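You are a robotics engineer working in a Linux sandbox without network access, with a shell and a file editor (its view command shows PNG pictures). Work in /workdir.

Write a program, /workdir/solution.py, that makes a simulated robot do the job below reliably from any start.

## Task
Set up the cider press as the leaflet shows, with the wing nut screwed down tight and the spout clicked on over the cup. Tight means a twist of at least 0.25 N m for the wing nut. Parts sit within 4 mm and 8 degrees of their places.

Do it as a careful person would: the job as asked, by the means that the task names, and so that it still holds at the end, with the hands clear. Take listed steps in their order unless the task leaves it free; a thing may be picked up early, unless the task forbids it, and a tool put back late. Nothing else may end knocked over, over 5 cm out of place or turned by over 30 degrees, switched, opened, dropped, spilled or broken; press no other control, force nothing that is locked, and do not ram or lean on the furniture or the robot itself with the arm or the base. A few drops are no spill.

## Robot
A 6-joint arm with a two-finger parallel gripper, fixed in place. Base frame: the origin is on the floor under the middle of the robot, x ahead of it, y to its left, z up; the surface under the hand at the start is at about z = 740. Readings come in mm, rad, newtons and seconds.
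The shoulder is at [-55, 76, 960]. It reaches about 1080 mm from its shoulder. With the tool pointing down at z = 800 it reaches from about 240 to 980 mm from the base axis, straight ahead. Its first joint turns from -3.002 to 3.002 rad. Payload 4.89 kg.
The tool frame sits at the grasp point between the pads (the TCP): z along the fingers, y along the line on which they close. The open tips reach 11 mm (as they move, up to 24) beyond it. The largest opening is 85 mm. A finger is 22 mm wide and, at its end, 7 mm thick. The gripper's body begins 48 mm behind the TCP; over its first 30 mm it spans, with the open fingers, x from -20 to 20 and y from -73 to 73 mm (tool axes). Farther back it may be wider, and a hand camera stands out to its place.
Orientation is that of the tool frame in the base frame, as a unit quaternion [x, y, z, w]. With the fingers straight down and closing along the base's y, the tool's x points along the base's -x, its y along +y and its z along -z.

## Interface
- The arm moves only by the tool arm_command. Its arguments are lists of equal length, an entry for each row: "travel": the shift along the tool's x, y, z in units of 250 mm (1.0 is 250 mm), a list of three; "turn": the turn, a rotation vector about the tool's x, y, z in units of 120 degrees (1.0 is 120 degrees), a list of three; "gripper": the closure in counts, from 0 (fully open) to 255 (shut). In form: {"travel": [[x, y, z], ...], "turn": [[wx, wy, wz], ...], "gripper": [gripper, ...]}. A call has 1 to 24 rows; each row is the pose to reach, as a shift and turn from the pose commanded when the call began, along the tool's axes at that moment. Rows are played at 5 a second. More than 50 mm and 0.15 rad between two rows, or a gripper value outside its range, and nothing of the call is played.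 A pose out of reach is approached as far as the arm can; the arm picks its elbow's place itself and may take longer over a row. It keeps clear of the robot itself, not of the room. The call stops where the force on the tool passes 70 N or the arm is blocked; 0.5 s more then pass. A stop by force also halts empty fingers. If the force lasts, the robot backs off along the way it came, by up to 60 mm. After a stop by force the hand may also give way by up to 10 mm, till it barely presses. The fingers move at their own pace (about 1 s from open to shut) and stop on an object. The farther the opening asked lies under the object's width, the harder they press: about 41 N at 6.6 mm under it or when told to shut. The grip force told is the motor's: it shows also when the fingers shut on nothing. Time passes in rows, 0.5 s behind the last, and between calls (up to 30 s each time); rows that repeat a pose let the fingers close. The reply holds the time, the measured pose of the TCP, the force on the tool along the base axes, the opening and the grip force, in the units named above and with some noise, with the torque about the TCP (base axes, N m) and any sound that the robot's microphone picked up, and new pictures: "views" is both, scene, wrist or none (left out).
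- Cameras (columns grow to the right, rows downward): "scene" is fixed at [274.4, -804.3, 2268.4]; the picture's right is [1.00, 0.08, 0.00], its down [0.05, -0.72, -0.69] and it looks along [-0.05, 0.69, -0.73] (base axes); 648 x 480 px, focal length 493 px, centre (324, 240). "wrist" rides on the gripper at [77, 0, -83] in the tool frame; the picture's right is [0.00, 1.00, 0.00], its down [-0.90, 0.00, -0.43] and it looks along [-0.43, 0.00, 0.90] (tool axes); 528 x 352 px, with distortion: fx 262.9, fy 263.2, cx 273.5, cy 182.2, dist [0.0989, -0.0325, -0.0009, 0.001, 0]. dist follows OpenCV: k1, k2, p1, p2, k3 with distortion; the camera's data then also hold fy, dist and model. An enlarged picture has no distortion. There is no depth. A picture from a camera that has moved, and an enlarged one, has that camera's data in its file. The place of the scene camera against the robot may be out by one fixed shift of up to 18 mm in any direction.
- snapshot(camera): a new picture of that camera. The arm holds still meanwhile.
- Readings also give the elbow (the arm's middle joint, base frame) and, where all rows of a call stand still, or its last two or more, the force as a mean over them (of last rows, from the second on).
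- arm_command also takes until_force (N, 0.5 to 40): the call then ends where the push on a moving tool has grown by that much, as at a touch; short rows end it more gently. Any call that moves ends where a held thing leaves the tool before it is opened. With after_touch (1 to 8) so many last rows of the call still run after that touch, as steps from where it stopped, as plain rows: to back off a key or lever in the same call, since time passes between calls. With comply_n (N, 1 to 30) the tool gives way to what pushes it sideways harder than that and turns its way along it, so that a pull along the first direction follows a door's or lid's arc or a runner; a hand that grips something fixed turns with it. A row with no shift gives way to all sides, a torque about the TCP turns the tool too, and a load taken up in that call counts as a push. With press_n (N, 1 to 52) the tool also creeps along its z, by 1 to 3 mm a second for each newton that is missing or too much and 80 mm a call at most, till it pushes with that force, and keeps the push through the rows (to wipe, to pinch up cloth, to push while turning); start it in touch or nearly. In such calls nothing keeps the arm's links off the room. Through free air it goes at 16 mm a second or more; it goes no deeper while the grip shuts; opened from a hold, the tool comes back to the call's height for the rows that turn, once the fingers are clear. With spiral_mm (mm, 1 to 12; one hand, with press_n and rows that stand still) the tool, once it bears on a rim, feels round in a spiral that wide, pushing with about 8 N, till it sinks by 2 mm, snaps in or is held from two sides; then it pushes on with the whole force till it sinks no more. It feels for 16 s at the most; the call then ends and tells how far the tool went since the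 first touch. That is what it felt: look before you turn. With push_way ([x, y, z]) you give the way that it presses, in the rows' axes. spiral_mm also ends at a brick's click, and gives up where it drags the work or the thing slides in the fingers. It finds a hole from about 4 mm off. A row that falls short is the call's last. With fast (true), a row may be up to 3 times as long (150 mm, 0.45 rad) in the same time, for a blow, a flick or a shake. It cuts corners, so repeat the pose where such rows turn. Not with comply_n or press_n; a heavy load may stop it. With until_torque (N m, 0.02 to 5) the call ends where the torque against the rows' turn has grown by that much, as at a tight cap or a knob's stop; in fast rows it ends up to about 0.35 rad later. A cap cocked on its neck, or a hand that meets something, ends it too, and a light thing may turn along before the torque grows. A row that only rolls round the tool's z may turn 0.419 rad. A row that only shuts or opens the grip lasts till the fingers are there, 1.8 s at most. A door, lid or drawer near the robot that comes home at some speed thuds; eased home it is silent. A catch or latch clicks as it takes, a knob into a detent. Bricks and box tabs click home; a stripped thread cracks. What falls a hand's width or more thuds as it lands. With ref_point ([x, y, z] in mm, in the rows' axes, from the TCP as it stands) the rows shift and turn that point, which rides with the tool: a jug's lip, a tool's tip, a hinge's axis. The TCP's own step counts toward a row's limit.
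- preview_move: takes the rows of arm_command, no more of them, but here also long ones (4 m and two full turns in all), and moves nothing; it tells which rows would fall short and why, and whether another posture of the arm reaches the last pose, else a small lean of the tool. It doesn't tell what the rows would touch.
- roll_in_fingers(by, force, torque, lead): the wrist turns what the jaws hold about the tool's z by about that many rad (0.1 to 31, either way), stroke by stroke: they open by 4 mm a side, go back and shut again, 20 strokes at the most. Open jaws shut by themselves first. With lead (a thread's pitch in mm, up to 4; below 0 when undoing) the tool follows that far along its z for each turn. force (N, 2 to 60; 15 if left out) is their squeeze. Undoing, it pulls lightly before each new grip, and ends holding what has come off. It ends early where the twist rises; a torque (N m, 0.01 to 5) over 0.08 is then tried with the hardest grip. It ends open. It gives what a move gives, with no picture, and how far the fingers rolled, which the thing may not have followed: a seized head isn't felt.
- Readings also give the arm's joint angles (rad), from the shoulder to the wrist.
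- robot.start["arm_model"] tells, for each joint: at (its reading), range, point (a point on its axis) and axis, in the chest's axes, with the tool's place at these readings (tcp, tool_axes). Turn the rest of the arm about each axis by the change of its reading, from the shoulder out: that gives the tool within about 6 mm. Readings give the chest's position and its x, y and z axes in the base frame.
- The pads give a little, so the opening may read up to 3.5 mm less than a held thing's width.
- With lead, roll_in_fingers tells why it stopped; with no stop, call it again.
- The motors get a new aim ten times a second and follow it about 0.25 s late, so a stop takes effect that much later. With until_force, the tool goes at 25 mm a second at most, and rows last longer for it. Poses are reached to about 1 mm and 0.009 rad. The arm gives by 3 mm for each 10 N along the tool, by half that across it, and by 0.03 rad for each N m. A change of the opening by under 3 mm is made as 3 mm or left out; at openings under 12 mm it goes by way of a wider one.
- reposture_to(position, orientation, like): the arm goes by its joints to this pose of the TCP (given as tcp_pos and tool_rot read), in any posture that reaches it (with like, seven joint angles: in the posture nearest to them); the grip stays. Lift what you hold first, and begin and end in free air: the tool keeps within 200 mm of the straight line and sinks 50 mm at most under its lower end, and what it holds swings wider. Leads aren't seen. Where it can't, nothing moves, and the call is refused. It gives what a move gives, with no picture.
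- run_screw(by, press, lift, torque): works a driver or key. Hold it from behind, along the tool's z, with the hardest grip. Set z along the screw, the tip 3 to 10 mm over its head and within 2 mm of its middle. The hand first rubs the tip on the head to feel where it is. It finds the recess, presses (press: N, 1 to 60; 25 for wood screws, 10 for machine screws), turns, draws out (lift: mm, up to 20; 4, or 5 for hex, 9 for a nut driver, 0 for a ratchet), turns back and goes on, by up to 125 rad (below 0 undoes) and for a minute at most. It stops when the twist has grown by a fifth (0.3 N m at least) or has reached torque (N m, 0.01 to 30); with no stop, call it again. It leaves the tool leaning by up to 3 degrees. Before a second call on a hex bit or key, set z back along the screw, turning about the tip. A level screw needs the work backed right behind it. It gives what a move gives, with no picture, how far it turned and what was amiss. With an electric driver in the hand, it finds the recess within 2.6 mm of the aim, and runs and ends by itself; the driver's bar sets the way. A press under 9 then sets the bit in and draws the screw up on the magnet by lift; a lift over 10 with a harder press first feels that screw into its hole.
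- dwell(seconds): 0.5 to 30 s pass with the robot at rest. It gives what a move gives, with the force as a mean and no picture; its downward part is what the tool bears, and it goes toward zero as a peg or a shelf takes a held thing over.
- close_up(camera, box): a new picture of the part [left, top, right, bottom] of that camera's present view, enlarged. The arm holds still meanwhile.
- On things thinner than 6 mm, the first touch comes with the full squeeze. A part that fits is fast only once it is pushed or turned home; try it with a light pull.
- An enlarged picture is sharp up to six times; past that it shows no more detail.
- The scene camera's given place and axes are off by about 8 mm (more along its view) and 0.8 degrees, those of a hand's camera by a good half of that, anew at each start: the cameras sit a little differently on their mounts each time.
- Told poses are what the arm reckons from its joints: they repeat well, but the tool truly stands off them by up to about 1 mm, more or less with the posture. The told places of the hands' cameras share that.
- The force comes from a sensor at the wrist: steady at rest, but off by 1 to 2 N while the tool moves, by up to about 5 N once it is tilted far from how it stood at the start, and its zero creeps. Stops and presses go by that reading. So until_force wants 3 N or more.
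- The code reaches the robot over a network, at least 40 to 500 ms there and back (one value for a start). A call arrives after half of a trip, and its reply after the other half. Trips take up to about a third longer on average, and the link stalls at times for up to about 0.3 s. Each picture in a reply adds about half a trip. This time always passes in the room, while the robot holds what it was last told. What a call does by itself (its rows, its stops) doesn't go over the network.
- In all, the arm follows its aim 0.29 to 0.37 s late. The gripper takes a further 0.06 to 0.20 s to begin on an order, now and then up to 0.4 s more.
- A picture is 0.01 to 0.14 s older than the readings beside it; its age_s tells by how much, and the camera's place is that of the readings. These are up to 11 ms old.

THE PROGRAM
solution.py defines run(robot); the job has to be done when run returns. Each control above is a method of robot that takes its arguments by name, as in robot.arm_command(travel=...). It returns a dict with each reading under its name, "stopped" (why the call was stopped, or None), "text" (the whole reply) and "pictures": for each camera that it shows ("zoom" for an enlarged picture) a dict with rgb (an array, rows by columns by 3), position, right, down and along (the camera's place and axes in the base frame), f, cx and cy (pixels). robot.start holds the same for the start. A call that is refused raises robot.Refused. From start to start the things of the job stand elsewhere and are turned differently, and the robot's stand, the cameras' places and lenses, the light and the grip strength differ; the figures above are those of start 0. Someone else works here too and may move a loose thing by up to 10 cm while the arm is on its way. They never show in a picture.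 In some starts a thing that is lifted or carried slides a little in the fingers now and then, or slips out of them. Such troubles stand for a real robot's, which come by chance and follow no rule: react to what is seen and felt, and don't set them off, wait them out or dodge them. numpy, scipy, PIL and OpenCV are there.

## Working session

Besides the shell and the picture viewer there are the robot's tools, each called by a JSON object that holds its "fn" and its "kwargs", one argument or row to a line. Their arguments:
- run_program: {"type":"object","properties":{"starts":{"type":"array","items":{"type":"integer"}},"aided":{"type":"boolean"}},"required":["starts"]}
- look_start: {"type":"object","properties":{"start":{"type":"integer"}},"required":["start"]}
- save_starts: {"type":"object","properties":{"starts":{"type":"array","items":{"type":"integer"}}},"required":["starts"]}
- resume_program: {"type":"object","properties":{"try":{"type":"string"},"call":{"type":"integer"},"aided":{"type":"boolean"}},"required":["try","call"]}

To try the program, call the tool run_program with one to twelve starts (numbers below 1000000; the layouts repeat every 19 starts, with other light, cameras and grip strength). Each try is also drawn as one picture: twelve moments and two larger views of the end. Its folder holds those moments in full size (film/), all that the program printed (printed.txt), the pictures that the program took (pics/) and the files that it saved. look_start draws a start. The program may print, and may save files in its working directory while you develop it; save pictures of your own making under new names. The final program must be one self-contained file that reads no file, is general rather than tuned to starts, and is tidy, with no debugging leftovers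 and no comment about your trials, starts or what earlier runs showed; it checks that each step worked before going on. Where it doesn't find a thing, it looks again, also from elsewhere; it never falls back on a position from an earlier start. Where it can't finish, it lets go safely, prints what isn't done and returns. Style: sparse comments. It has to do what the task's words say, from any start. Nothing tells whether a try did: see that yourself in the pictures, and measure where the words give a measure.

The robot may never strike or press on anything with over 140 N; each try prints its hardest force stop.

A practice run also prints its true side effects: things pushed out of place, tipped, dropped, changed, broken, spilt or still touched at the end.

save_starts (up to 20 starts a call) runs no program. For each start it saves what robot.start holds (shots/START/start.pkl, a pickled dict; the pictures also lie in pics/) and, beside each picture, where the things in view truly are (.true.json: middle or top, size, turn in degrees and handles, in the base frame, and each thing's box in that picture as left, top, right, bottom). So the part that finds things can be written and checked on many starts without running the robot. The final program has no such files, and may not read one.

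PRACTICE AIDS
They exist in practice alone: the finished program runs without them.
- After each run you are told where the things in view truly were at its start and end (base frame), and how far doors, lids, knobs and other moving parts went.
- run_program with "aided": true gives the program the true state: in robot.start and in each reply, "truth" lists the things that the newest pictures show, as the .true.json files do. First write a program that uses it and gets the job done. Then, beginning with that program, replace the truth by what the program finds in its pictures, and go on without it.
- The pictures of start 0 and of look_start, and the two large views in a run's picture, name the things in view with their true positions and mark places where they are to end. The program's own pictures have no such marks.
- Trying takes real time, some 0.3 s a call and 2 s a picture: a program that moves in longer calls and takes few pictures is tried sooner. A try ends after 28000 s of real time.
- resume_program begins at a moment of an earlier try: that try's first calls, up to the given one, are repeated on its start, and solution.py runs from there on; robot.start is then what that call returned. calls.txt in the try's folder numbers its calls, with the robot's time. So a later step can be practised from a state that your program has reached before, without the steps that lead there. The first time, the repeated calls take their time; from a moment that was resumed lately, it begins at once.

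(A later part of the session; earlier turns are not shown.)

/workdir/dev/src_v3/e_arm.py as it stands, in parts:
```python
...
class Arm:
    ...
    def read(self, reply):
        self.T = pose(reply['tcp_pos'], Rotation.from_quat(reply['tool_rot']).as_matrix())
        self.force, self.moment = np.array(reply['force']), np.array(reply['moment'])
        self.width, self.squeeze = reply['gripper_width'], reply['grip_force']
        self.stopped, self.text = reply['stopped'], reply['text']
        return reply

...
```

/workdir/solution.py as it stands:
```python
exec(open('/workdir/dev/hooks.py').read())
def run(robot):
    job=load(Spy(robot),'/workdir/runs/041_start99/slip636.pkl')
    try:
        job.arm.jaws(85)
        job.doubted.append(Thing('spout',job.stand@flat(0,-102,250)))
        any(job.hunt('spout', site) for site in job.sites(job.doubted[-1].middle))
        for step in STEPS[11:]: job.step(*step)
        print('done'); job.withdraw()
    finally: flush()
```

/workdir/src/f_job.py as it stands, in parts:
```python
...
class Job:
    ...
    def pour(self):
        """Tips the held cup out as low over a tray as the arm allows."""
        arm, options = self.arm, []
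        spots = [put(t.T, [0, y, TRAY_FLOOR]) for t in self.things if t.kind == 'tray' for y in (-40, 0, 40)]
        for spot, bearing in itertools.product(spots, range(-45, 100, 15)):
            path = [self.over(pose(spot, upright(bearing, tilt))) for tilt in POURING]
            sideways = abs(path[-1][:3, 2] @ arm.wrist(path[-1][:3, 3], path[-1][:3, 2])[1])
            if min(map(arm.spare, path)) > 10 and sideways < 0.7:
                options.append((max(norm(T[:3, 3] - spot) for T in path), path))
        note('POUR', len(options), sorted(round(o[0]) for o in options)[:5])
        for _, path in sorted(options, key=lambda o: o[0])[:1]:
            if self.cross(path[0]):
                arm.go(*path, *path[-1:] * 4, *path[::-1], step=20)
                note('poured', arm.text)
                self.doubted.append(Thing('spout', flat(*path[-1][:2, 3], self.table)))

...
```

```bash
cd /workdir; cat src/e_arm.py src/e_hand.py src/b_parts.py; cat dev/hooks.py dev/driver.py dev/build.py
```

```text
# ---------------------------------------------------------------- arm

KNUCKLE = 65.0
# Leaning farther than this to the forearm's side, the hand meets the arm.
FOLDED = -np.sin(np.radians(53))
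# Turned beyond the one angle, the upper arm may lean back by the other before it meets the robot's mast.
MAST_TURN, MAST_LEAN = 0.52, 0.26
JITTER = np.diag([0.45] * 3 + [0.004] * 3) ** 2


class Trouble(Exception):
    """The job can't go on."""


class Slip(Exception):
    """The held part has left the fingers."""


class Askew(Exception):
    """The held part had turned in the fingers and was put back."""


def upright(bearing, tilt=0.0, toward=None):
    """The tool pointing down with its camera looking along bearing, the tips leaning out by tilt."""
    way = bearing if toward is None else toward
    return about(about(Z, way) @ -Y, tilt) @ about(Z, bearing) @ np.diag([-1.0, 1, -1])


def counts(width):
    return int(np.clip(round((85.3 - width) / 0.337), 0, 255))


class Arm:
    def __init__(self, robot):
        self.robot = robot
        start = robot.start
        model = start['arm_model']
        p = np.array(model['point']) + start['chest position']
        tcp = np.array(model['tcp']) + start['chest position']
        side, along = np.array(model['axis'][1]), np.array(model['tool_axes'][2])
        self.base = p[0]
        self.hand = (tcp - p[5]) @ along
        self.offset = (p[5] - p[0]) @ side
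        self.link = abs((tcp - p[4]) @ np.array(model['axis'][5]))
        self.upper, self.fore = norm(np.cross(p[3] - p[1], side)), norm(np.cross(p[4] - p[3], side))
        self.roll_limit = model['range'][6][1] - 0.06
        self.read(start)
        self.aim, self.doubt, self.grip = self.T, JITTER, counts(self.width)
        told = View(start['pictures']['wrist'])
        self.lens = inv(self.T) @ told.told
        self.focal, self.centre, self.frame = told.f, told.c + 0.5, told.size
        self.mount, self.holds = np.eye(4), None

    def read(self, reply):
        self.T = pose(reply['tcp_pos'], Rotation.from_quat(reply['tool_rot']).as_matrix())
        self.force, self.moment = np.array(reply['force']), np.array(reply['moment'])
        self.width, self.squeeze = reply['gripper_width'], reply['grip_force']
        self.stopped, self.text = reply['stopped'], reply['text']
        return reply

    def wrist(self, p, z):
        w = p - self.hand * z - self.base
        q = np.arctan2(w[1], w[0]) - np.arcsin(min(1.0, self.offset / norm(w[:2])))
        side = np.array([-np.sin(q), np.cos(q), 0])
        return w, side, unit(np.cross(z, side))

    def knuckles(self, T):
        """The middles of the two wrist housings."""
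        w, _, out = self.wrist(T[:3, 3], T[:3, 2])
        return self.base + [w, w - self.link * out]

    def roll(self, T):
        out = self.wrist(T[:3, 3], T[:3, 2])[2]
        return np.arctan2(T[:3, 1] @ out, T[:3, 1] @ np.cross(out, T[:3, 2]))

    def spare(self, T):
        """How much reach is left at this pose; below zero where the arm can't take it."""
        w, side, out = self.wrist(T[:3, 3], T[:3, 2])
        if abs(self.roll(T)) > self.roll_limit or T[:3, 2] @ side < FOLDED:
            return -100.0
        ahead = np.cross(side, Z)
        x, z = np.array([ahead, Z]) @ (w - self.link * out)
        span = np.hypot(x, z)
        back = np.arccos(min(1, (self.upper ** 2 + span ** 2 - self.fore ** 2) / (2 * self.upper * span))) - np.arctan2(x, z)
        to_mast = (MAST_LEAN - back) * self.upper if np.arctan2(ahead[1], ahead[0]) > MAST_TURN else np.inf
        return min(self.upper + self.fore - 8 - span, span - 230, to_mast)

    def within_reach(self, T):
        """The pose, drawn in toward the base or out from it as far as the arm needs."""
        way = unit((T[:3, 3] - self.base) * [1, 1, 0]) * (-1 if norm(T[:2, 3]) > 600 else 1)
        shifts = (moved(T, way * d) for d in range(0, 240, 3))
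        return T if abs(self.roll(T)) > self.roll_limit else next((U for U in shifts if self.spare(U) > 0), T)

    def between(self, A, B, step=45.0, free=False, turning=0.13):
        """Rows from A to B. The hand turns about the vertical, the way round that the wrist allows."""
        D = B[:3, :3] @ A[:3, :3].T
        twist = np.arctan2(D[1, 0] - D[0, 1], D[0, 0] + D[1, 1])
        swing = rotvec(D @ turn(-twist * Z))
        if abs(twist) > 0.3:
            allowed = np.arctan2(*B[1::-1, 3]) - np.arctan2(*A[1::-1, 3]) + self.roll(A) - self.roll(B)
            twist = allowed + wrap(twist - allowed, 2 * np.pi)
        shift = B[:3, 3] - A[:3, 3]
        n = int(max(norm(shift) / step, (abs(twist) + norm(swing)) / turning) * (5 if free else 1)) + 1
        poses = [pose(A[:3, 3] + shift * s, turn(swing * s) @ turn(twist * s * Z) @ A[:3, :3])
                 for s in np.arange(1, n) / n] + [B]
        if not free:
            return poses
        poses = [self.within_reach(T) for T in poses[:-1]] + [B]
        rows = [A]
        for T, ahead in zip(poses, poses[1:]):
            D = inv(rows[-1]) @ ahead
            if norm(D[:3, 3]) > step or norm(rotvec(D[:3, :3])) > turning:
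                rows.append(T)
        return [T for ends in zip(rows, rows[1:] + [B]) for T in self.between(*ends, step + 1, turning=turning + 0.005)]

    def follow(self, rows, in_air):
        """Keeps track of the commanded pose, which the tool meets only to about a millimetre."""
        before, self.aim = self.aim, rows[-1]
        if self.stopped:
            fine = [T for A, B in zip([before] + rows, rows) for T in self.between(A, B, 0.1, turning=0.002)]
            self.aim = min(fine, key=lambda T: norm(apart(self.T, T) * [1, 1, 1, 100, 100, 100]))
            self.doubt = self.doubt + np.outer(*[apart(rows[-1], before) / (len(fine) + 1) * 5] * 2)
        carried = lever(self.aim[:3, 3] - before[:3, 3])
        self.doubt = carried @ self.doubt @ carried.T + JITTER / 100
        miss = apart(self.T, self.aim)
        if (in_air or self.stopped) and (norm(miss[:3]) > 4 or norm(miss[3:]) > 0.04):
            self.aim, self.doubt = self.T, JITTER
        elif in_air:
            gain = self.doubt @ np.linalg.inv(self.doubt + JITTER)
            self.aim, self.doubt = nudged(self.aim, gain @ miss), self.doubt - gain @ self.doubt

    def play(self, poses, in_air=False, **options):
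        while poses:
            steps = [inv(self.aim) @ T for T in poses[:24]]
            steps = list(itertools.takewhile(lambda D: norm(rotvec(D[:3, :3])) < 1.7, steps))
            rows, poses = poses[:len(steps)], poses[len(steps):]
            self.read(self.robot.arm_command(
                travel=[(D[:3, 3] / 250).tolist() for D in steps],
                turn=[(rotvec(D[:3, :3]) / np.radians(120)).tolist() for D in steps],
                gripper=[self.grip] * len(steps), **options))
            self.follow(rows, in_air and not self.stopped)
            if self.holds and (self.width < self.holds - 5 or 'left the tool' in self.text):
                self.holds = None
                raise Slip
            if self.stopped or (poses and norm(apart(self.aim, rows[-1]) * [1, 1, 1, 300, 300, 300]) > 4):
                return False
        return True

    def go(self, *targets, step=45.0, free=False, **options):
        rows, last = [], self.aim
        for T in targets:
            rows += self.between(last, T, step, free)
            last = T
        return self.play(rows + [last], in_air=free or not options, **options)

    def lift(self, height, step=25.0):
        self.go(self.within_reach(moved(self.aim, height * Z)), step=step)

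    def nudge(self, shift):
        self.play([moved(self.aim, shift)] * 2)

    def jaws(self, width):
        self.grip, self.holds = counts(width), None
        self.play([self.aim])

    def grasp(self, width, leeway=0.0):
        """Shuts on something of this width. Returns whether it is there."""
        self.jaws(width - 12 - leeway)
        if max(1.5, width - 4 - leeway) < self.width < width + 2.5 + leeway and self.squeeze > 5:
            self.holds = self.width
        return bool(self.holds)

    def look(self, points=None, margin=0.0):
        """An enlarged picture from the hand's camera that takes in these points."""
        lo, hi = np.zeros(2), self.frame.astype(float)
        if points is not None:
            q = put(inv(self.T @ self.lens @ self.mount), points)
            q[:, 2] = np.maximum(q[:, 2], 30)
            at = q[:, :2] / q[:, 2:] * self.focal + self.centre
            pad = margin * self.focal[0] / np.median(q[:, 2])
            a, b = np.clip(at.min(0) - pad, lo, hi), np.clip(at.max(0) + pad, lo, hi)
            half = self.frame / 2 * np.clip(((b - a) / self.frame).max(), 1 / 6, 1)
            middle = np.clip((a + b) / 2, half, hi - half)
            lo, hi = middle - half, middle + half
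        reply = self.robot.close_up(camera='wrist', box=[float(v) for v in (*lo, *hi)])
        view = View(reply['pictures']['zoom'])
        # The camera's told place may be shifted against the tool's; only its axes are taken as told.
        view.told[:3, 3] = self.T[:3, 3] + view.told[:3, :3] @ self.lens[:3, :3].T @ self.lens[:3, 3]
        view.correct(self.mount)
        return view

    def aimed(self, point, R, distance, below=0.0):
        """The tool's pose that has the point this far from the camera, and so many degrees under its axis."""
        ray = self.lens[:3, :3] @ about(X, -below) @ Z
        return pose(point - R @ (self.lens[:3, 3] + distance * ray), R)



# ---------------------------------------------------------------- hand

STEEPEST = np.cos(np.radians(65))
# The tool's tilts that take the cup from upright to tipped out.
POURING = np.linspace(-54, 72, 10)


def tip_reach(width):
    """How far the fingertips stand beyond the TCP at this opening."""
    return np.sqrt(57.5 ** 2 - (37 - (85.4 - min(width, 85.4)) / 2) ** 2) - 33


def finger_boxes(width):
    e, y = tip_reach(width), width / 2
    one = [(-11, 11, y, y + 7, e - 38, e), (-7.5, 7.5, y, y + 13.5, e - 40, e - 6),
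           (-15, 15, y, y + 34, e - 55, e - 39), (-20, 20, min(y, 12), y + 22, -50, e - 43),
           (-15, 15, y, min(y + 46, 75), -50, e - 53)]
    return one + [(a, b, -d, -c, f, g) for a, b, c, d, f, g in one]


BODY = [(-20, 20, -73, 73, -95, -48), (-55, -30, -17, 17, -125, -85),
        (64, 90, -15, 15, -115, -84), (76, 100, -15, 15, -122, -95), (30, 80, -15, 15, -132, -104)]


def fingers_shape(width):
    return Shape(*[box(*b) for b in finger_boxes(width + 1)])


def hand_corners(T, width):
    boxes = finger_boxes(width) + BODY
    return put(T, [p for b in boxes for p in itertools.product(b[:2], b[2:4], b[4:])])


def clearance(T, width, points):
    """The least distance from the hand at pose T to these points."""
    q = put(inv(T), points).astype(np.float32)
    q = q[(np.abs(q[:, 0] - 20) < 100) & (np.abs(q[:, 1]) < 95) & (q[:, 2] < 45)]
    if not len(q):
        return 20.0
    least = np.maximum(norm(q[:, :2]) - np.where(q[:, 2] > -150, 39, 58), q[:, 2] + 92).min()
    boxes = np.float32(finger_boxes(width) + BODY)
    out = np.maximum(boxes[:, None, ::2] - q, q - boxes[:, None, 1::2])
    return float(min(20, least, (norm(np.maximum(out, 0)) + np.minimum(out.max(2), 0)).min()))


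def grip(centre, bearing, tilt, tip, width):
    """The tool's pose in a part's frame. The jaws close across bearing on that width, the pads' ends are
    centred over centre, and their lowest corner is at the height tip."""
    R = upright(bearing, tilt)
    end = np.array([*centre, tip + 11 * abs(np.sin(np.radians(tilt)))])
    return pose(end - tip_reach(width) * R[:, 2], R)


def grips(kind, to_pour=False):
    """Ways to hold a part: (cost, tool pose in the part's frame, width held, least opening)."""
    ways = []

    def add(cost, centre, bearing, tilt, tip, width, gap):
        ways.append((cost, grip(centre, bearing, tilt, tip, width), width, width + gap))

    if kind == 'drain plate':
        add(0, (0, 0), 0, 33, 5.2, 21, 8)
    elif kind == 'basket':
        for side, tilt in itertools.product((1, -1), (-33, 33, -37, 37)):
            add(0.1 * (tilt > 0) + abs(tilt) / 40, (52.25, 7.5 * side * np.sign(tilt)), 90 * side, tilt, 60.6, 15.3, 7)
    elif kind in ('half board', 'block'):
        y, tip, along = (24, 15.2, 18) if kind == 'half board' else (0, 9.7, 24)
        for side, bearing, tilt in itertools.product((1, -1), (0, 180), (18, 26, 34, 42)):
            low = (side > 0) == (bearing == 180)
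            add(tilt / 40 + 0.5 * low, (side * along, y), bearing, tilt if low else -tilt, tip, 18.1, 5)
    elif kind == 'pressure plate':
        for tilt in (0, -12, 12, -24, 24, -36):
            add(abs(tilt) / 30, (0, 0), 0, tilt, 8.5, 28.1, 8)
    elif kind == 'wing nut':
        for tilt in (0, -12, 12, -24, 24):
            add(abs(tilt) / 6, (0, 0), 90, tilt, 14, 74.4, 10)
    elif kind == 'cup' and to_pour:
        add(0, (-7, 0), 0, POURING[0], 17, 55.2, 10)
    elif kind == 'cup':
        for tilt in (0, 12, -12, 24, -24):
            add(abs(tilt) / 30, (0, 0), 0, tilt, 21, 55.2, 10)
    else:
        for bearing, tilt in ((90, 0), (90, 10), (-90, -10), (90, 20), (-90, -20)):
            add(abs(tilt) / 30, (0, 3), bearing, tilt, 15.7, 28, 8)
    return ways


def pinch(q, x, tip):
    """Where the jaws come to rest on points (in the tool's axes) with the pads at x and their ends at tip;
    None unless they meet faces that lie opposite each other."""
    def under(grown):
        return q[(np.abs(q[:, 0] - x) < 11 + grown) & (q[:, 2] < tip + grown)]

    held, sure, more = under(0), under(-2), under(3)
    if len(sure) < 4 or not 3 < np.ptp(sure[:, 1]) < 83 or np.ptp(more[:, 1]) > np.ptp(sure[:, 1]) + 2.2:
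        return None
    lo, hi = held[:, 1].min(), held[:, 1].max()
    a, b = held[held[:, 1] < lo + 0.6, ::2], held[held[:, 1] > hi - 0.6, ::2]
    skew = norm(np.maximum(0, np.maximum(a.min(0) - b.max(0), b.min(0) - a.max(0))))
    return (lo, hi) if skew < 0.2 * (hi - lo) and hi - lo < 83 else None


def loose_grips(kind, down):
    """Ways to close the jaws on a part that lies any way up: (cost, tool pose in its frame, width held)."""
    shape, level = SHAPES[kind], unit(np.cross(down, [0.6, 0.8, 0.01]))
    square = [X, Y] if PERIOD[kind] and kind != 'basket' else [about(Z, a) @ X for a in range(0, 180, 18)]
    axes = [(0, y) for y in square + [Z]] + [(1.5, about(down, a) @ level) for a in range(0, 180, 15)]
    for (cost, y), angle in itertools.product(axes, range(-60, 61, 10)):
        z = about(y, angle) @ unit(down - (down @ y) * y)
        if z @ down < STEEPEST:
            continue
        R = np.column_stack([np.cross(y, z), y, z])
        q, middle = shape.cloud() @ R, shape.middle @ R
        too_wide = kind == 'basket' and y is not Z
        for walls in (q[q[:, 1] - middle[1] > 35], q[q[:, 1] - middle[1] < -35]) if too_wide else (q,):
            for x in middle[0] + np.array([0, -12, 12, -24, 24]):
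                strip = walls[np.abs(walls[:, 0] - x) < 14]
                for depth in (6, 10, 14, 19, 25, 31) if len(strip) else ():
                    tip = strip[:, 2].min() + depth
                    jaws = pinch(strip, x, tip)
                    for side in (0, 180) if jaws else ():
                        width = jaws[1] - jaws[0]
                        G = pose(R @ [x, sum(jaws) / 2, tip - tip_reach(width)], R @ about(Z, side))
                        yield cost + 0.5 * (width > 78) + abs(x - middle[0]) / 40 + 6 / depth, G, width


def way_up(T):
    """The direction nearest to the vertical in which the fingers slide off a part and keep it in view."""
    angle = np.clip(np.arctan2(T[2, 0], -T[2, 2]), -0.74, 0.74)
    return T[:3, :3] @ [np.sin(angle), 0, -np.cos(angle)]


def set_down_lean(shape, G, opening):
    """How to lean the tool so that a part held so meets the table first and as nearly upright as may be.
    Returns the cost of it and the tool's pose over a level floor at zero."""
    a, b = np.radians(np.mgrid[-64:65:4, -60:61:6].reshape(2, -1))
    down = np.c_[np.sin(a) * np.cos(b), np.sin(b), np.cos(a) * np.cos(b)]
    points = put(inv(G), shape.v)
    height = (points @ down.T).max(0)
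    clear = (height - (hand_corners(np.eye(4), opening) @ down.T).max(0) > 1.5) & (down[:, 2] > STEEPEST)
    left = np.degrees(np.arccos(np.clip(-down @ G[2, :3], -1, 1)))
    cost = np.where(clear, left / 15 + 2 * (left > 32) + np.arccos(down[:, 2]) ** 2, np.inf)
    best = cost.argmin()
    R = np.diag([-1.0, 1, -1]) @ turn(unit(np.cross(down[best], Z)) * np.arccos(down[best, 2]))
    return cost[best], pose(Z * height[best] - R @ put(inv(G), shape.middle) * [1, 1, 0], R)

# ---------------------------------------------------------------- the press and its parts (mm)

def notched(length, top):
    return [(13, top), (14, top - 4), (34, top - 4), (35.1, top), (length, top)]


def hubbed(radius, thickness, hub):
    return Shape(lathe([(7.7, 0), (radius, 0), (radius, thickness), (hub, thickness), (hub, 20), (8.7, 20), (7.7, 19)], 32))


def tray_shape(a, b):
    def ring(inset):
        r = 18 - inset
        return [(sx * (a - 18) + r * np.cos(t), sy * (b - 18) + r * np.sin(t))
                for k, (sx, sy) in enumerate(((1, 1), (-1, 1), (-1, -1), (1, -1)))
                for t in np.radians(90 * k + np.linspace(0, 90, 5))]
    rings = [[(x, y, z) for x, y in ring(inset)] for inset, z in ((3, 0), (0, 10), (2, 14), (6, 14), (10, 6))]
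    n = len(rings[0])
    faces = [[k * n + i, k * n + (i + 1) % n, (k + 1) * n + (i + 1) % n, (k + 1) * n + i] for k in range(4) for i in range(n)]
    return Shape((np.vstack(rings), faces + [list(range(n))[::-1], list(range(4 * n, 5 * n))]))


POST_TOP = 223.4
RING_Y = -124.2
ARC = np.radians(np.linspace(9, 171, 19))
TUB = Shape(*[placed(box(54.1, 59.9, -7.7, 7.7, 0, 75), flat(0, 0, 0, 18 * i)) for i in range(20)],
            lathe([(12, 1), (54.1, 1), (54.1, 56.3), (12, 56.3)], 20))
LUGS = Shape(*both_ways(box(44.6, 54.1, -7, 7, 56, 72.2)), *both_ways(box(59.9, 74, -6.1, 6.1, 2.8, 19.6)))
SHAPES = {
    'stand': Shape(
        box(-90, 90, -158, 90, 0, 13),
        lathe([(78, 67), (82.3, 67), (82.3, 83.1), (78, 83.1)], 30, (-78.75, 258.75)),
        lathe([(0.01, 62), (80.6, 62), (80.6, 67.1), (0.01, 67.1)]),
        lathe([(0.01, 67), (7, 67), (7, 218.8), (4.55, POST_TOP), (0.01, POST_TOP)], 16),
        placed(lathe([(23, 13), (28.2, 13), (28.2, 17.3), (24.2, 17.3), (23, 15.5)], 24), flat(0, RING_Y, 0)),
        prism(mirrored([(17.9, 57.8), (17.9, 77.4), (14.95, 77.4), (14.95, 63.2)]), -94.2, -79, 'xzy'),
        *[solid for k in (1, -1) for solid in both_ways(
            prism([(13.1 * k, 67), (13.1 * k, 83), (9.5 * k, 83), (7.15 * k, 79), (7.15 * k, 67)], 66, 78, 'yzx'))]),
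    'drain plate': hubbed(62.4, 4, 10.5),
    'basket': Shape(*TUB.solids, *LUGS.solids),
    'half board': Shape(
        prism(52.5 * np.c_[np.cos(ARC), np.sin(ARC)], 0, 13.6),
        prism(mirrored(notched(40.25, 28) + [(40.25, 13.6)]), 14.9, 33.05, 'xzy')),
    'block': Shape(prism(mirrored(notched(41.15, 22) + [(x, 22 - z) for x, z in notched(41.15, 22)[::-1]]),
                         -9.08, 9.08, 'xzy')),
    'pressure plate': hubbed(33.1, 7, 14.05),
    'wing nut': Shape(
        lathe([(7.4, 0), (14.15, 0), (14.15, 20), (8.5, 20), (7.4, 18.9)], 24),
        *both_ways(prism([(12.5, 2.4), (34.8, 13), (37.2, 26), (26.1, 29), (12.5, 20)], -3.55, 3.55, 'xzy'))),
    'cup': Shape(lathe([(0.01, 0), (22, 0), (22, 7.4), (26.6, 16.5), (27.6, 31), (27.65, 40), (24.5, 40),
                        (19.1, 4.9), (0.01, 4.9)], 28)),
    'spout': Shape(prism(mirrored([(6.1, -17.4), (14, -9.4), (14, 18)]), 0, 3.1),
                   box(11.1, 14, -1.9, 17, 3.1, 24), box(-14, -11.1, -1.9, 17, 3.1, 24)),
    'tray': tray_shape(145, 135),
}
# The turn after which a thing looks the same again; 0 for round ones.
PERIOD = {'stand': 360, 'drain plate': 0, 'basket': 180, 'half board': 360, 'block': 180, 'pressure plate': 0,
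          'wing nut': 180, 'cup': 0, 'spout': 360, 'tray': 180}

import glob,json,pickle,time,os,traceback
for f in sorted(glob.glob('/workdir/src/*.py')): exec(compile(open(f).read(),f,'exec'))
np.set_printoptions(precision=2,suppress=True,linewidth=200)
STATE={'calls':0,'pic':0,'clock':0}
def note(*a):
    l=['[%d p%d]'%(STATE['calls'],STATE['pic']),*[round(float(x),2) if isinstance(x,(float,np.floating)) else (np.array(x) if isinstance(x,list) else x) for x in a]]
    with open('notes.txt','a') as o: print(*l,file=o)
    if a[0].isupper() and a[0]!='CHECKPOINT': print(*[str(x)[:60] for x in l],flush=True)
class Spy:
    def __init__(s,r): s.r=r; s.start=r.start; s.Refused=r.Refused
    def __getattr__(s,n):
        f=getattr(s.r,n)
        def g(**k):
            STATE['calls']+=1; rep=f(**k)
            if n=='close_up': STATE['pic']+=1
            if 'truth' in rep and rep['truth']: STATE['truth']=rep['truth']
            with open('log.txt','a') as o: o.write('[%d] %s %s\n   %s\n'%(STATE['calls'],n,{a:b for a,b in k.items() if a not in('travel','turn','gripper')},rep['text'].replace('\n',' | ')[:700]))
            return rep
        return g
_fit=fit
def fit(shape,belief,views,doubt,axes=None,blockers=(),count=350):
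    T,sc=_fit(shape,belief,views,doubt,axes,blockers,count)
    v=views[-1]
    if not hasattr(v,'dbg'): v.dbg=STATE['pic']; v.items={}
    if sc>0.3 or len(v.items)==0: v.items[(id(shape),tuple(np.round(belief[:2,3]/15)))]=(shape,T,blockers)
    STATE['last']=v
    if STATE.get('drawn') is not None and STATE['drawn'] is not v: flush()
    STATE['drawn']=v
    return T,sc
def flush():
    v=STATE.get('drawn')
    if v is None: return
    im=(255*(v.rgb/255.)**0.8).astype(np.uint8)[...,::-1].copy()
    for sh,T,bl in v.items.values():
        t=Trace(v,sh,T,bl,count=600)
        for p in v.pixel(put(T,t.points)): cv2.circle(im,tuple(np.round(p*8).astype(int)),4,(0,255,0),-1,cv2.LINE_AA,3)
    cv2.imwrite('fit_%03d.jpg'%v.dbg,im)
def save(job,name):
    r=job.arm.robot; job.arm.robot=None
    pickle.dump((dict(job.arm.__dict__),job.stand,[(t.kind,t.T,t.score) for t in job.things],[(t.kind,t.T) for t in job.fitted],job.held and (job.held.kind,job.held.T),getattr(job,'widths',None)),open(name+'.pkl','wb')); job.arm.robot=r
    note('CHECKPOINT',name)
def load(robot,path):
    a,stand,things,fitted,held,widths=pickle.load(open(path,'rb'))
    job=Job.__new__(Job); job.arm=Arm.__new__(Arm); job.arm.__dict__.update(a); job.arm.robot=robot
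    job.stand=stand; job.things=[Thing(*t) for t in things]; job.fitted=[Thing(*t) for t in fitted]; job.held=held and Thing(*held); job.doubted=[]; job.unsure=[]; job.failed=[]; job.located=True; job.to_pour=False; job.choice=None; job.arm.__dict__.setdefault('holds',None); job.zero=0; job.arm.holds=a.get('holds'); job.widths=widths
    job.press=Shape(*SHAPES['stand'].solids,*[placed(s,t.T) for t in job.fitted for s in t.shape.solids])
    job.arm.read(robot.dwell(seconds=0.5))
    return job

def keep(job,kind,point,margin,views):
    pickle.dump((kind,point,margin,[(v.rgb,v.T,v.f,v.c) for v in views],job.stand,[(t.kind,t.T) for t in job.things],[(t.kind,t.T) for t in job.fitted],job.arm.T),open('sight_%03d.pkl'%STATE['pic'],'wb'))
_examine=Job.examine
def examine(self,kind,point,*more):
    seen=[]; old=self.sight
    def sight(*a):
        f=old(*a); seen.append((a[3],f)); return f
    self.sight=sight
    try: r=_examine(self,kind,point,*more)
    finally: del self.sight
    views,found=seen[0]; ims=[]
    for v in views:
        im=(255*(v.rgb/255.)**0.8).astype(np.uint8)[...,::-1].copy()
        for t in found[:1]:
            for p in v.pixel(put(t.T,Trace(v,t.shape,t.T,self.others(t.T),count=600).points)): cv2.circle(im,tuple(np.round(p*8).astype(int)),4,(0,255,0) if r else (0,0,255),-1,cv2.LINE_AA,3)
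            cv2.putText(im,'%d %s %.2f lean %d'%(STATE['pic'],kind,t.score,lean(t.T)),(5,25),0,0.8,(0,255,255),2)
        ims.append(im)
    cv2.imwrite('exam_%03d.jpg'%STATE['pic'],np.hstack(ims))
    return r
Job.examine=examine
exec(open('/workdir/dev/hooks.py').read())
_run=run
def run(robot):
    try: _run(Spy(robot))
    finally: flush()
import glob,re,sys,ast
s=''.join(open(f).read() for f in sorted(glob.glob('/workdir/src/*.py')))
lines=s.split('\n'); drop=set()
for n in ast.walk(ast.parse(s)):
    if isinstance(n,ast.Expr) and isinstance(n.value,ast.Call) and getattr(n.value.func,'id','') in('note','save','keep'):
        drop|=set(range(n.lineno-1,n.end_lineno))
s='\n'.join(l for i,l in enumerate(lines) if i not in drop)
s=s.replace('        self.rgb = rgb\n','')
s=re.sub(r'\n{4,}','\n\n\n',s)
ast.parse(s)
open(sys.argv[1] if len(sys.argv)>1 else '/workdir/solution.py','w').write(s)
```

```bash
cd /workdir; cat /tmp/t3.py; python3 - <<'E'
s=open('src/f_job.py').read()
s=s.replace("for y in (-40, 0, 40)]\n        for spot, bearing","for x in (-50, 0, 50) for y in (-40, 0, 40)]\n        for spot, bearing")
open('src/f_job.py','w').write(s)
E
time python3 /tmp/t3.py
```

```text
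exec(open('/workdir/dev/offline.py').read())
class R(FakeRobot):
    def dwell(s,seconds): return s.start
seen=set()
for f in sorted(glob.glob('/workdir/runs/0[34]*/s11.pkl'))[::-1]:
    n=int(f.split('_start')[1].split('/')[0])
    if n%19 in seen: continue
    seen.add(n%19)
    job=load(R(n),f); arm=job.arm; job.things=[t for t in job.things if t.kind=='tray']
    cup=job.fitted.pop(); job.to_pour=True; t=Thing('cup',job.stand@cup.T); job.things.append(t)
    c=job.plan([t],*STEPS[10][1:])
    job.things.remove(t); job.held=Thing('cup',inv(c.G)); arm.width=55; job.cross=lambda T:False
    job.pour()
    plan cup 0.3
    POUR 39 [141, 141, 141, 141, 141]
    plan cup 0.3
    POUR 24 [144, 144, 144, 145, 145]
    plan cup 0.3
    POUR 36 [142, 142, 142, 143, 143]
    plan cup 0.3
    POUR 30 [141, 141, 141, 142, 142]
    plan cup 0.3
    POUR 30 [144, 144, 144, 144, 144]
    plan cup 0.3
    POUR 30 [144, 144, 144, 144, 144]
    plan cup 0.3
    POUR 39 [141, 141, 141, 141, 141]
    plan cup 0.3
    POUR 27 [143, 143, 143, 143, 143]
    plan cup 0.3
    POUR 39 [141, 141, 141, 141, 141]
    plan cup 0.3
    POUR 15 [144, 144, 144, 165, 165]
    plan cup 0.3
    POUR 30 [145, 145, 145, 145, 145]
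    plan cup 0.3
    POUR 18 [142, 142, 142, 142, 142]
    plan cup 0.3
    POUR 15 [141, 141, 141, 142, 142]
    plan cup 0.3
    POUR 36 [143, 143, 143, 143, 143]
    plan cup 0.3
    POUR 0 []
    plan cup 0.3
    POUR 6 [141, 141, 141, 144, 144]
    plan cup 0.3
    POUR 36 [143, 143, 143, 143, 143]
    plan cup 0.3
    POUR 15 [141, 141, 141, 142, 142]
    plan cup 0.3
    POUR 33 [141, 141, 141, 142, 142]
real	0m51.032s
user	0m51.030s
sys	0m0.188s
```

{"fn": "resume_program", "kwargs": {
  "try": "041_start99",
  "call": 636
}}

```text
start 99: the program ran to its end; ended at 1630 s after 110 calls; force stops 0; side effects: none; picture: runs/043_start99/film.png
truly, at the start (base frame, mm): cider press stand middle [614.0, 317.0, 852.0], turned -45.0 degrees; drain plate middle [404.0, 413.0, 756.0], turned -41.0 degrees; apple pulp basket middle [385.0, 581.0, 783.0], turned -41.0 degrees; half board middle [818.0, 228.0, 760.0], turned -45.0 degrees; half board middle [914.0, 132.0, 760.0], turned -45.0 degrees; press block middle [689.0, 175.0, 757.0], turned -137.0 degrees; press block middle [703.0, 106.0, 757.0], turned -120.0 degrees; press block middle [817.0, -8.0, 757.0], turned 103.0 degrees; press block middle [792.0, 61.0, 757.0], turned 45.0 degrees; pressure plate middle [872.0, 45.0, 756.0], turned -45.0 degrees; cider cup middle [491.0, 504.0, 766.0], turned -41.0 degrees; wing nut middle [713.0, -34.0, 754.0], turned 4.0 degrees; juice spout middle [331.0, 490.0, 758.0], turned -180.0 degrees; painted tray middle [801.0, 115.0, 747.0], turned -45.0 degrees
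truly, at the end (base frame, mm): cider press stand middle [614.0, 317.0, 852.0], turned -45.0 degrees; drain plate middle [639.0, 341.0, 818.0], turned -35.0 degrees; apple pulp basket middle [639.0, 341.0, 849.0], turned -45.0 degrees; half board middle [660.0, 363.0, 885.0], turned -45.0 degrees; half board middle [618.0, 320.0, 885.0], turned 134.0 degrees; press block middle [623.0, 324.0, 916.0], turned -44.0 degrees; press block middle [655.0, 358.0, 916.0], turned -44.0 degrees; press block middle [656.0, 324.0, 902.0], turned 45.0 degrees; press block middle [622.0, 358.0, 902.0], turned 45.0 degrees; pressure plate middle [639.0, 341.0, 937.0], turned 46.0 degrees; cider cup middle [551.0, 253.0, 774.0], turned -29.0 degrees; wing nut middle [638.0, 341.0, 961.0], turned 140.0 degrees; juice spout middle [568.0, 271.0, 816.0], turned -45.0 degrees; painted tray middle [801.0, 115.0, 747.0], turned -45.0 degrees; painted tray middle [390.0, 503.0, 747.0], turned -41.0 degrees
[15 p6] EXAMINED spout [   2. -126.   34.] 91 0.75
[32 p8] POUR 39 [141 141 141 141 141]
[68 p17] EXAMINED spout [-278. -179.   23.] 15 0.7
done
```

View /workdir/runs/043_start99/film.png

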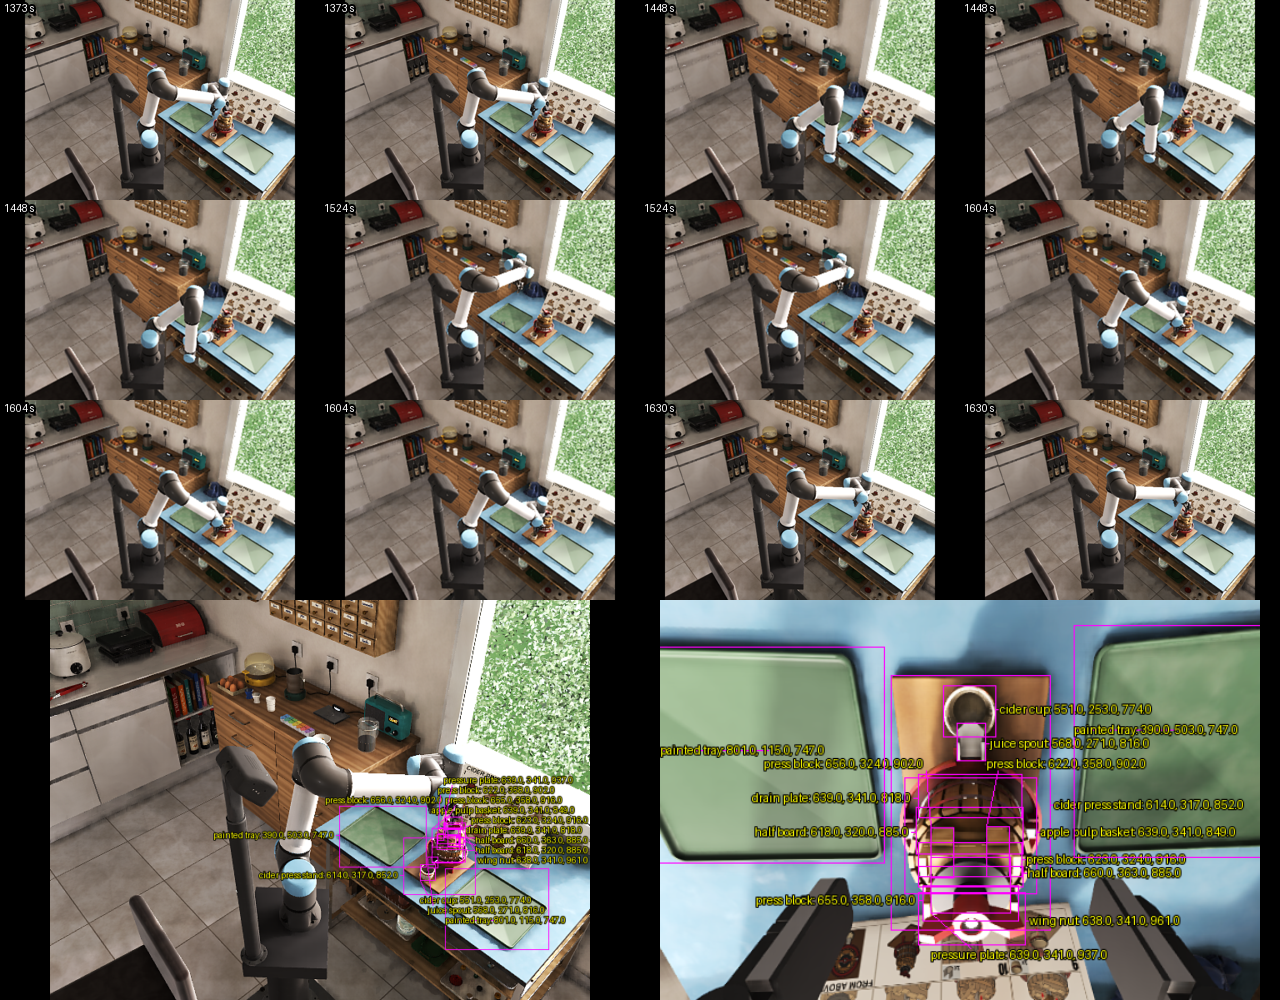

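```bash
cd /workdir; cp dev/driver.py solution.py; cp -r src dev/src_v4
```

```text
(no output)
```

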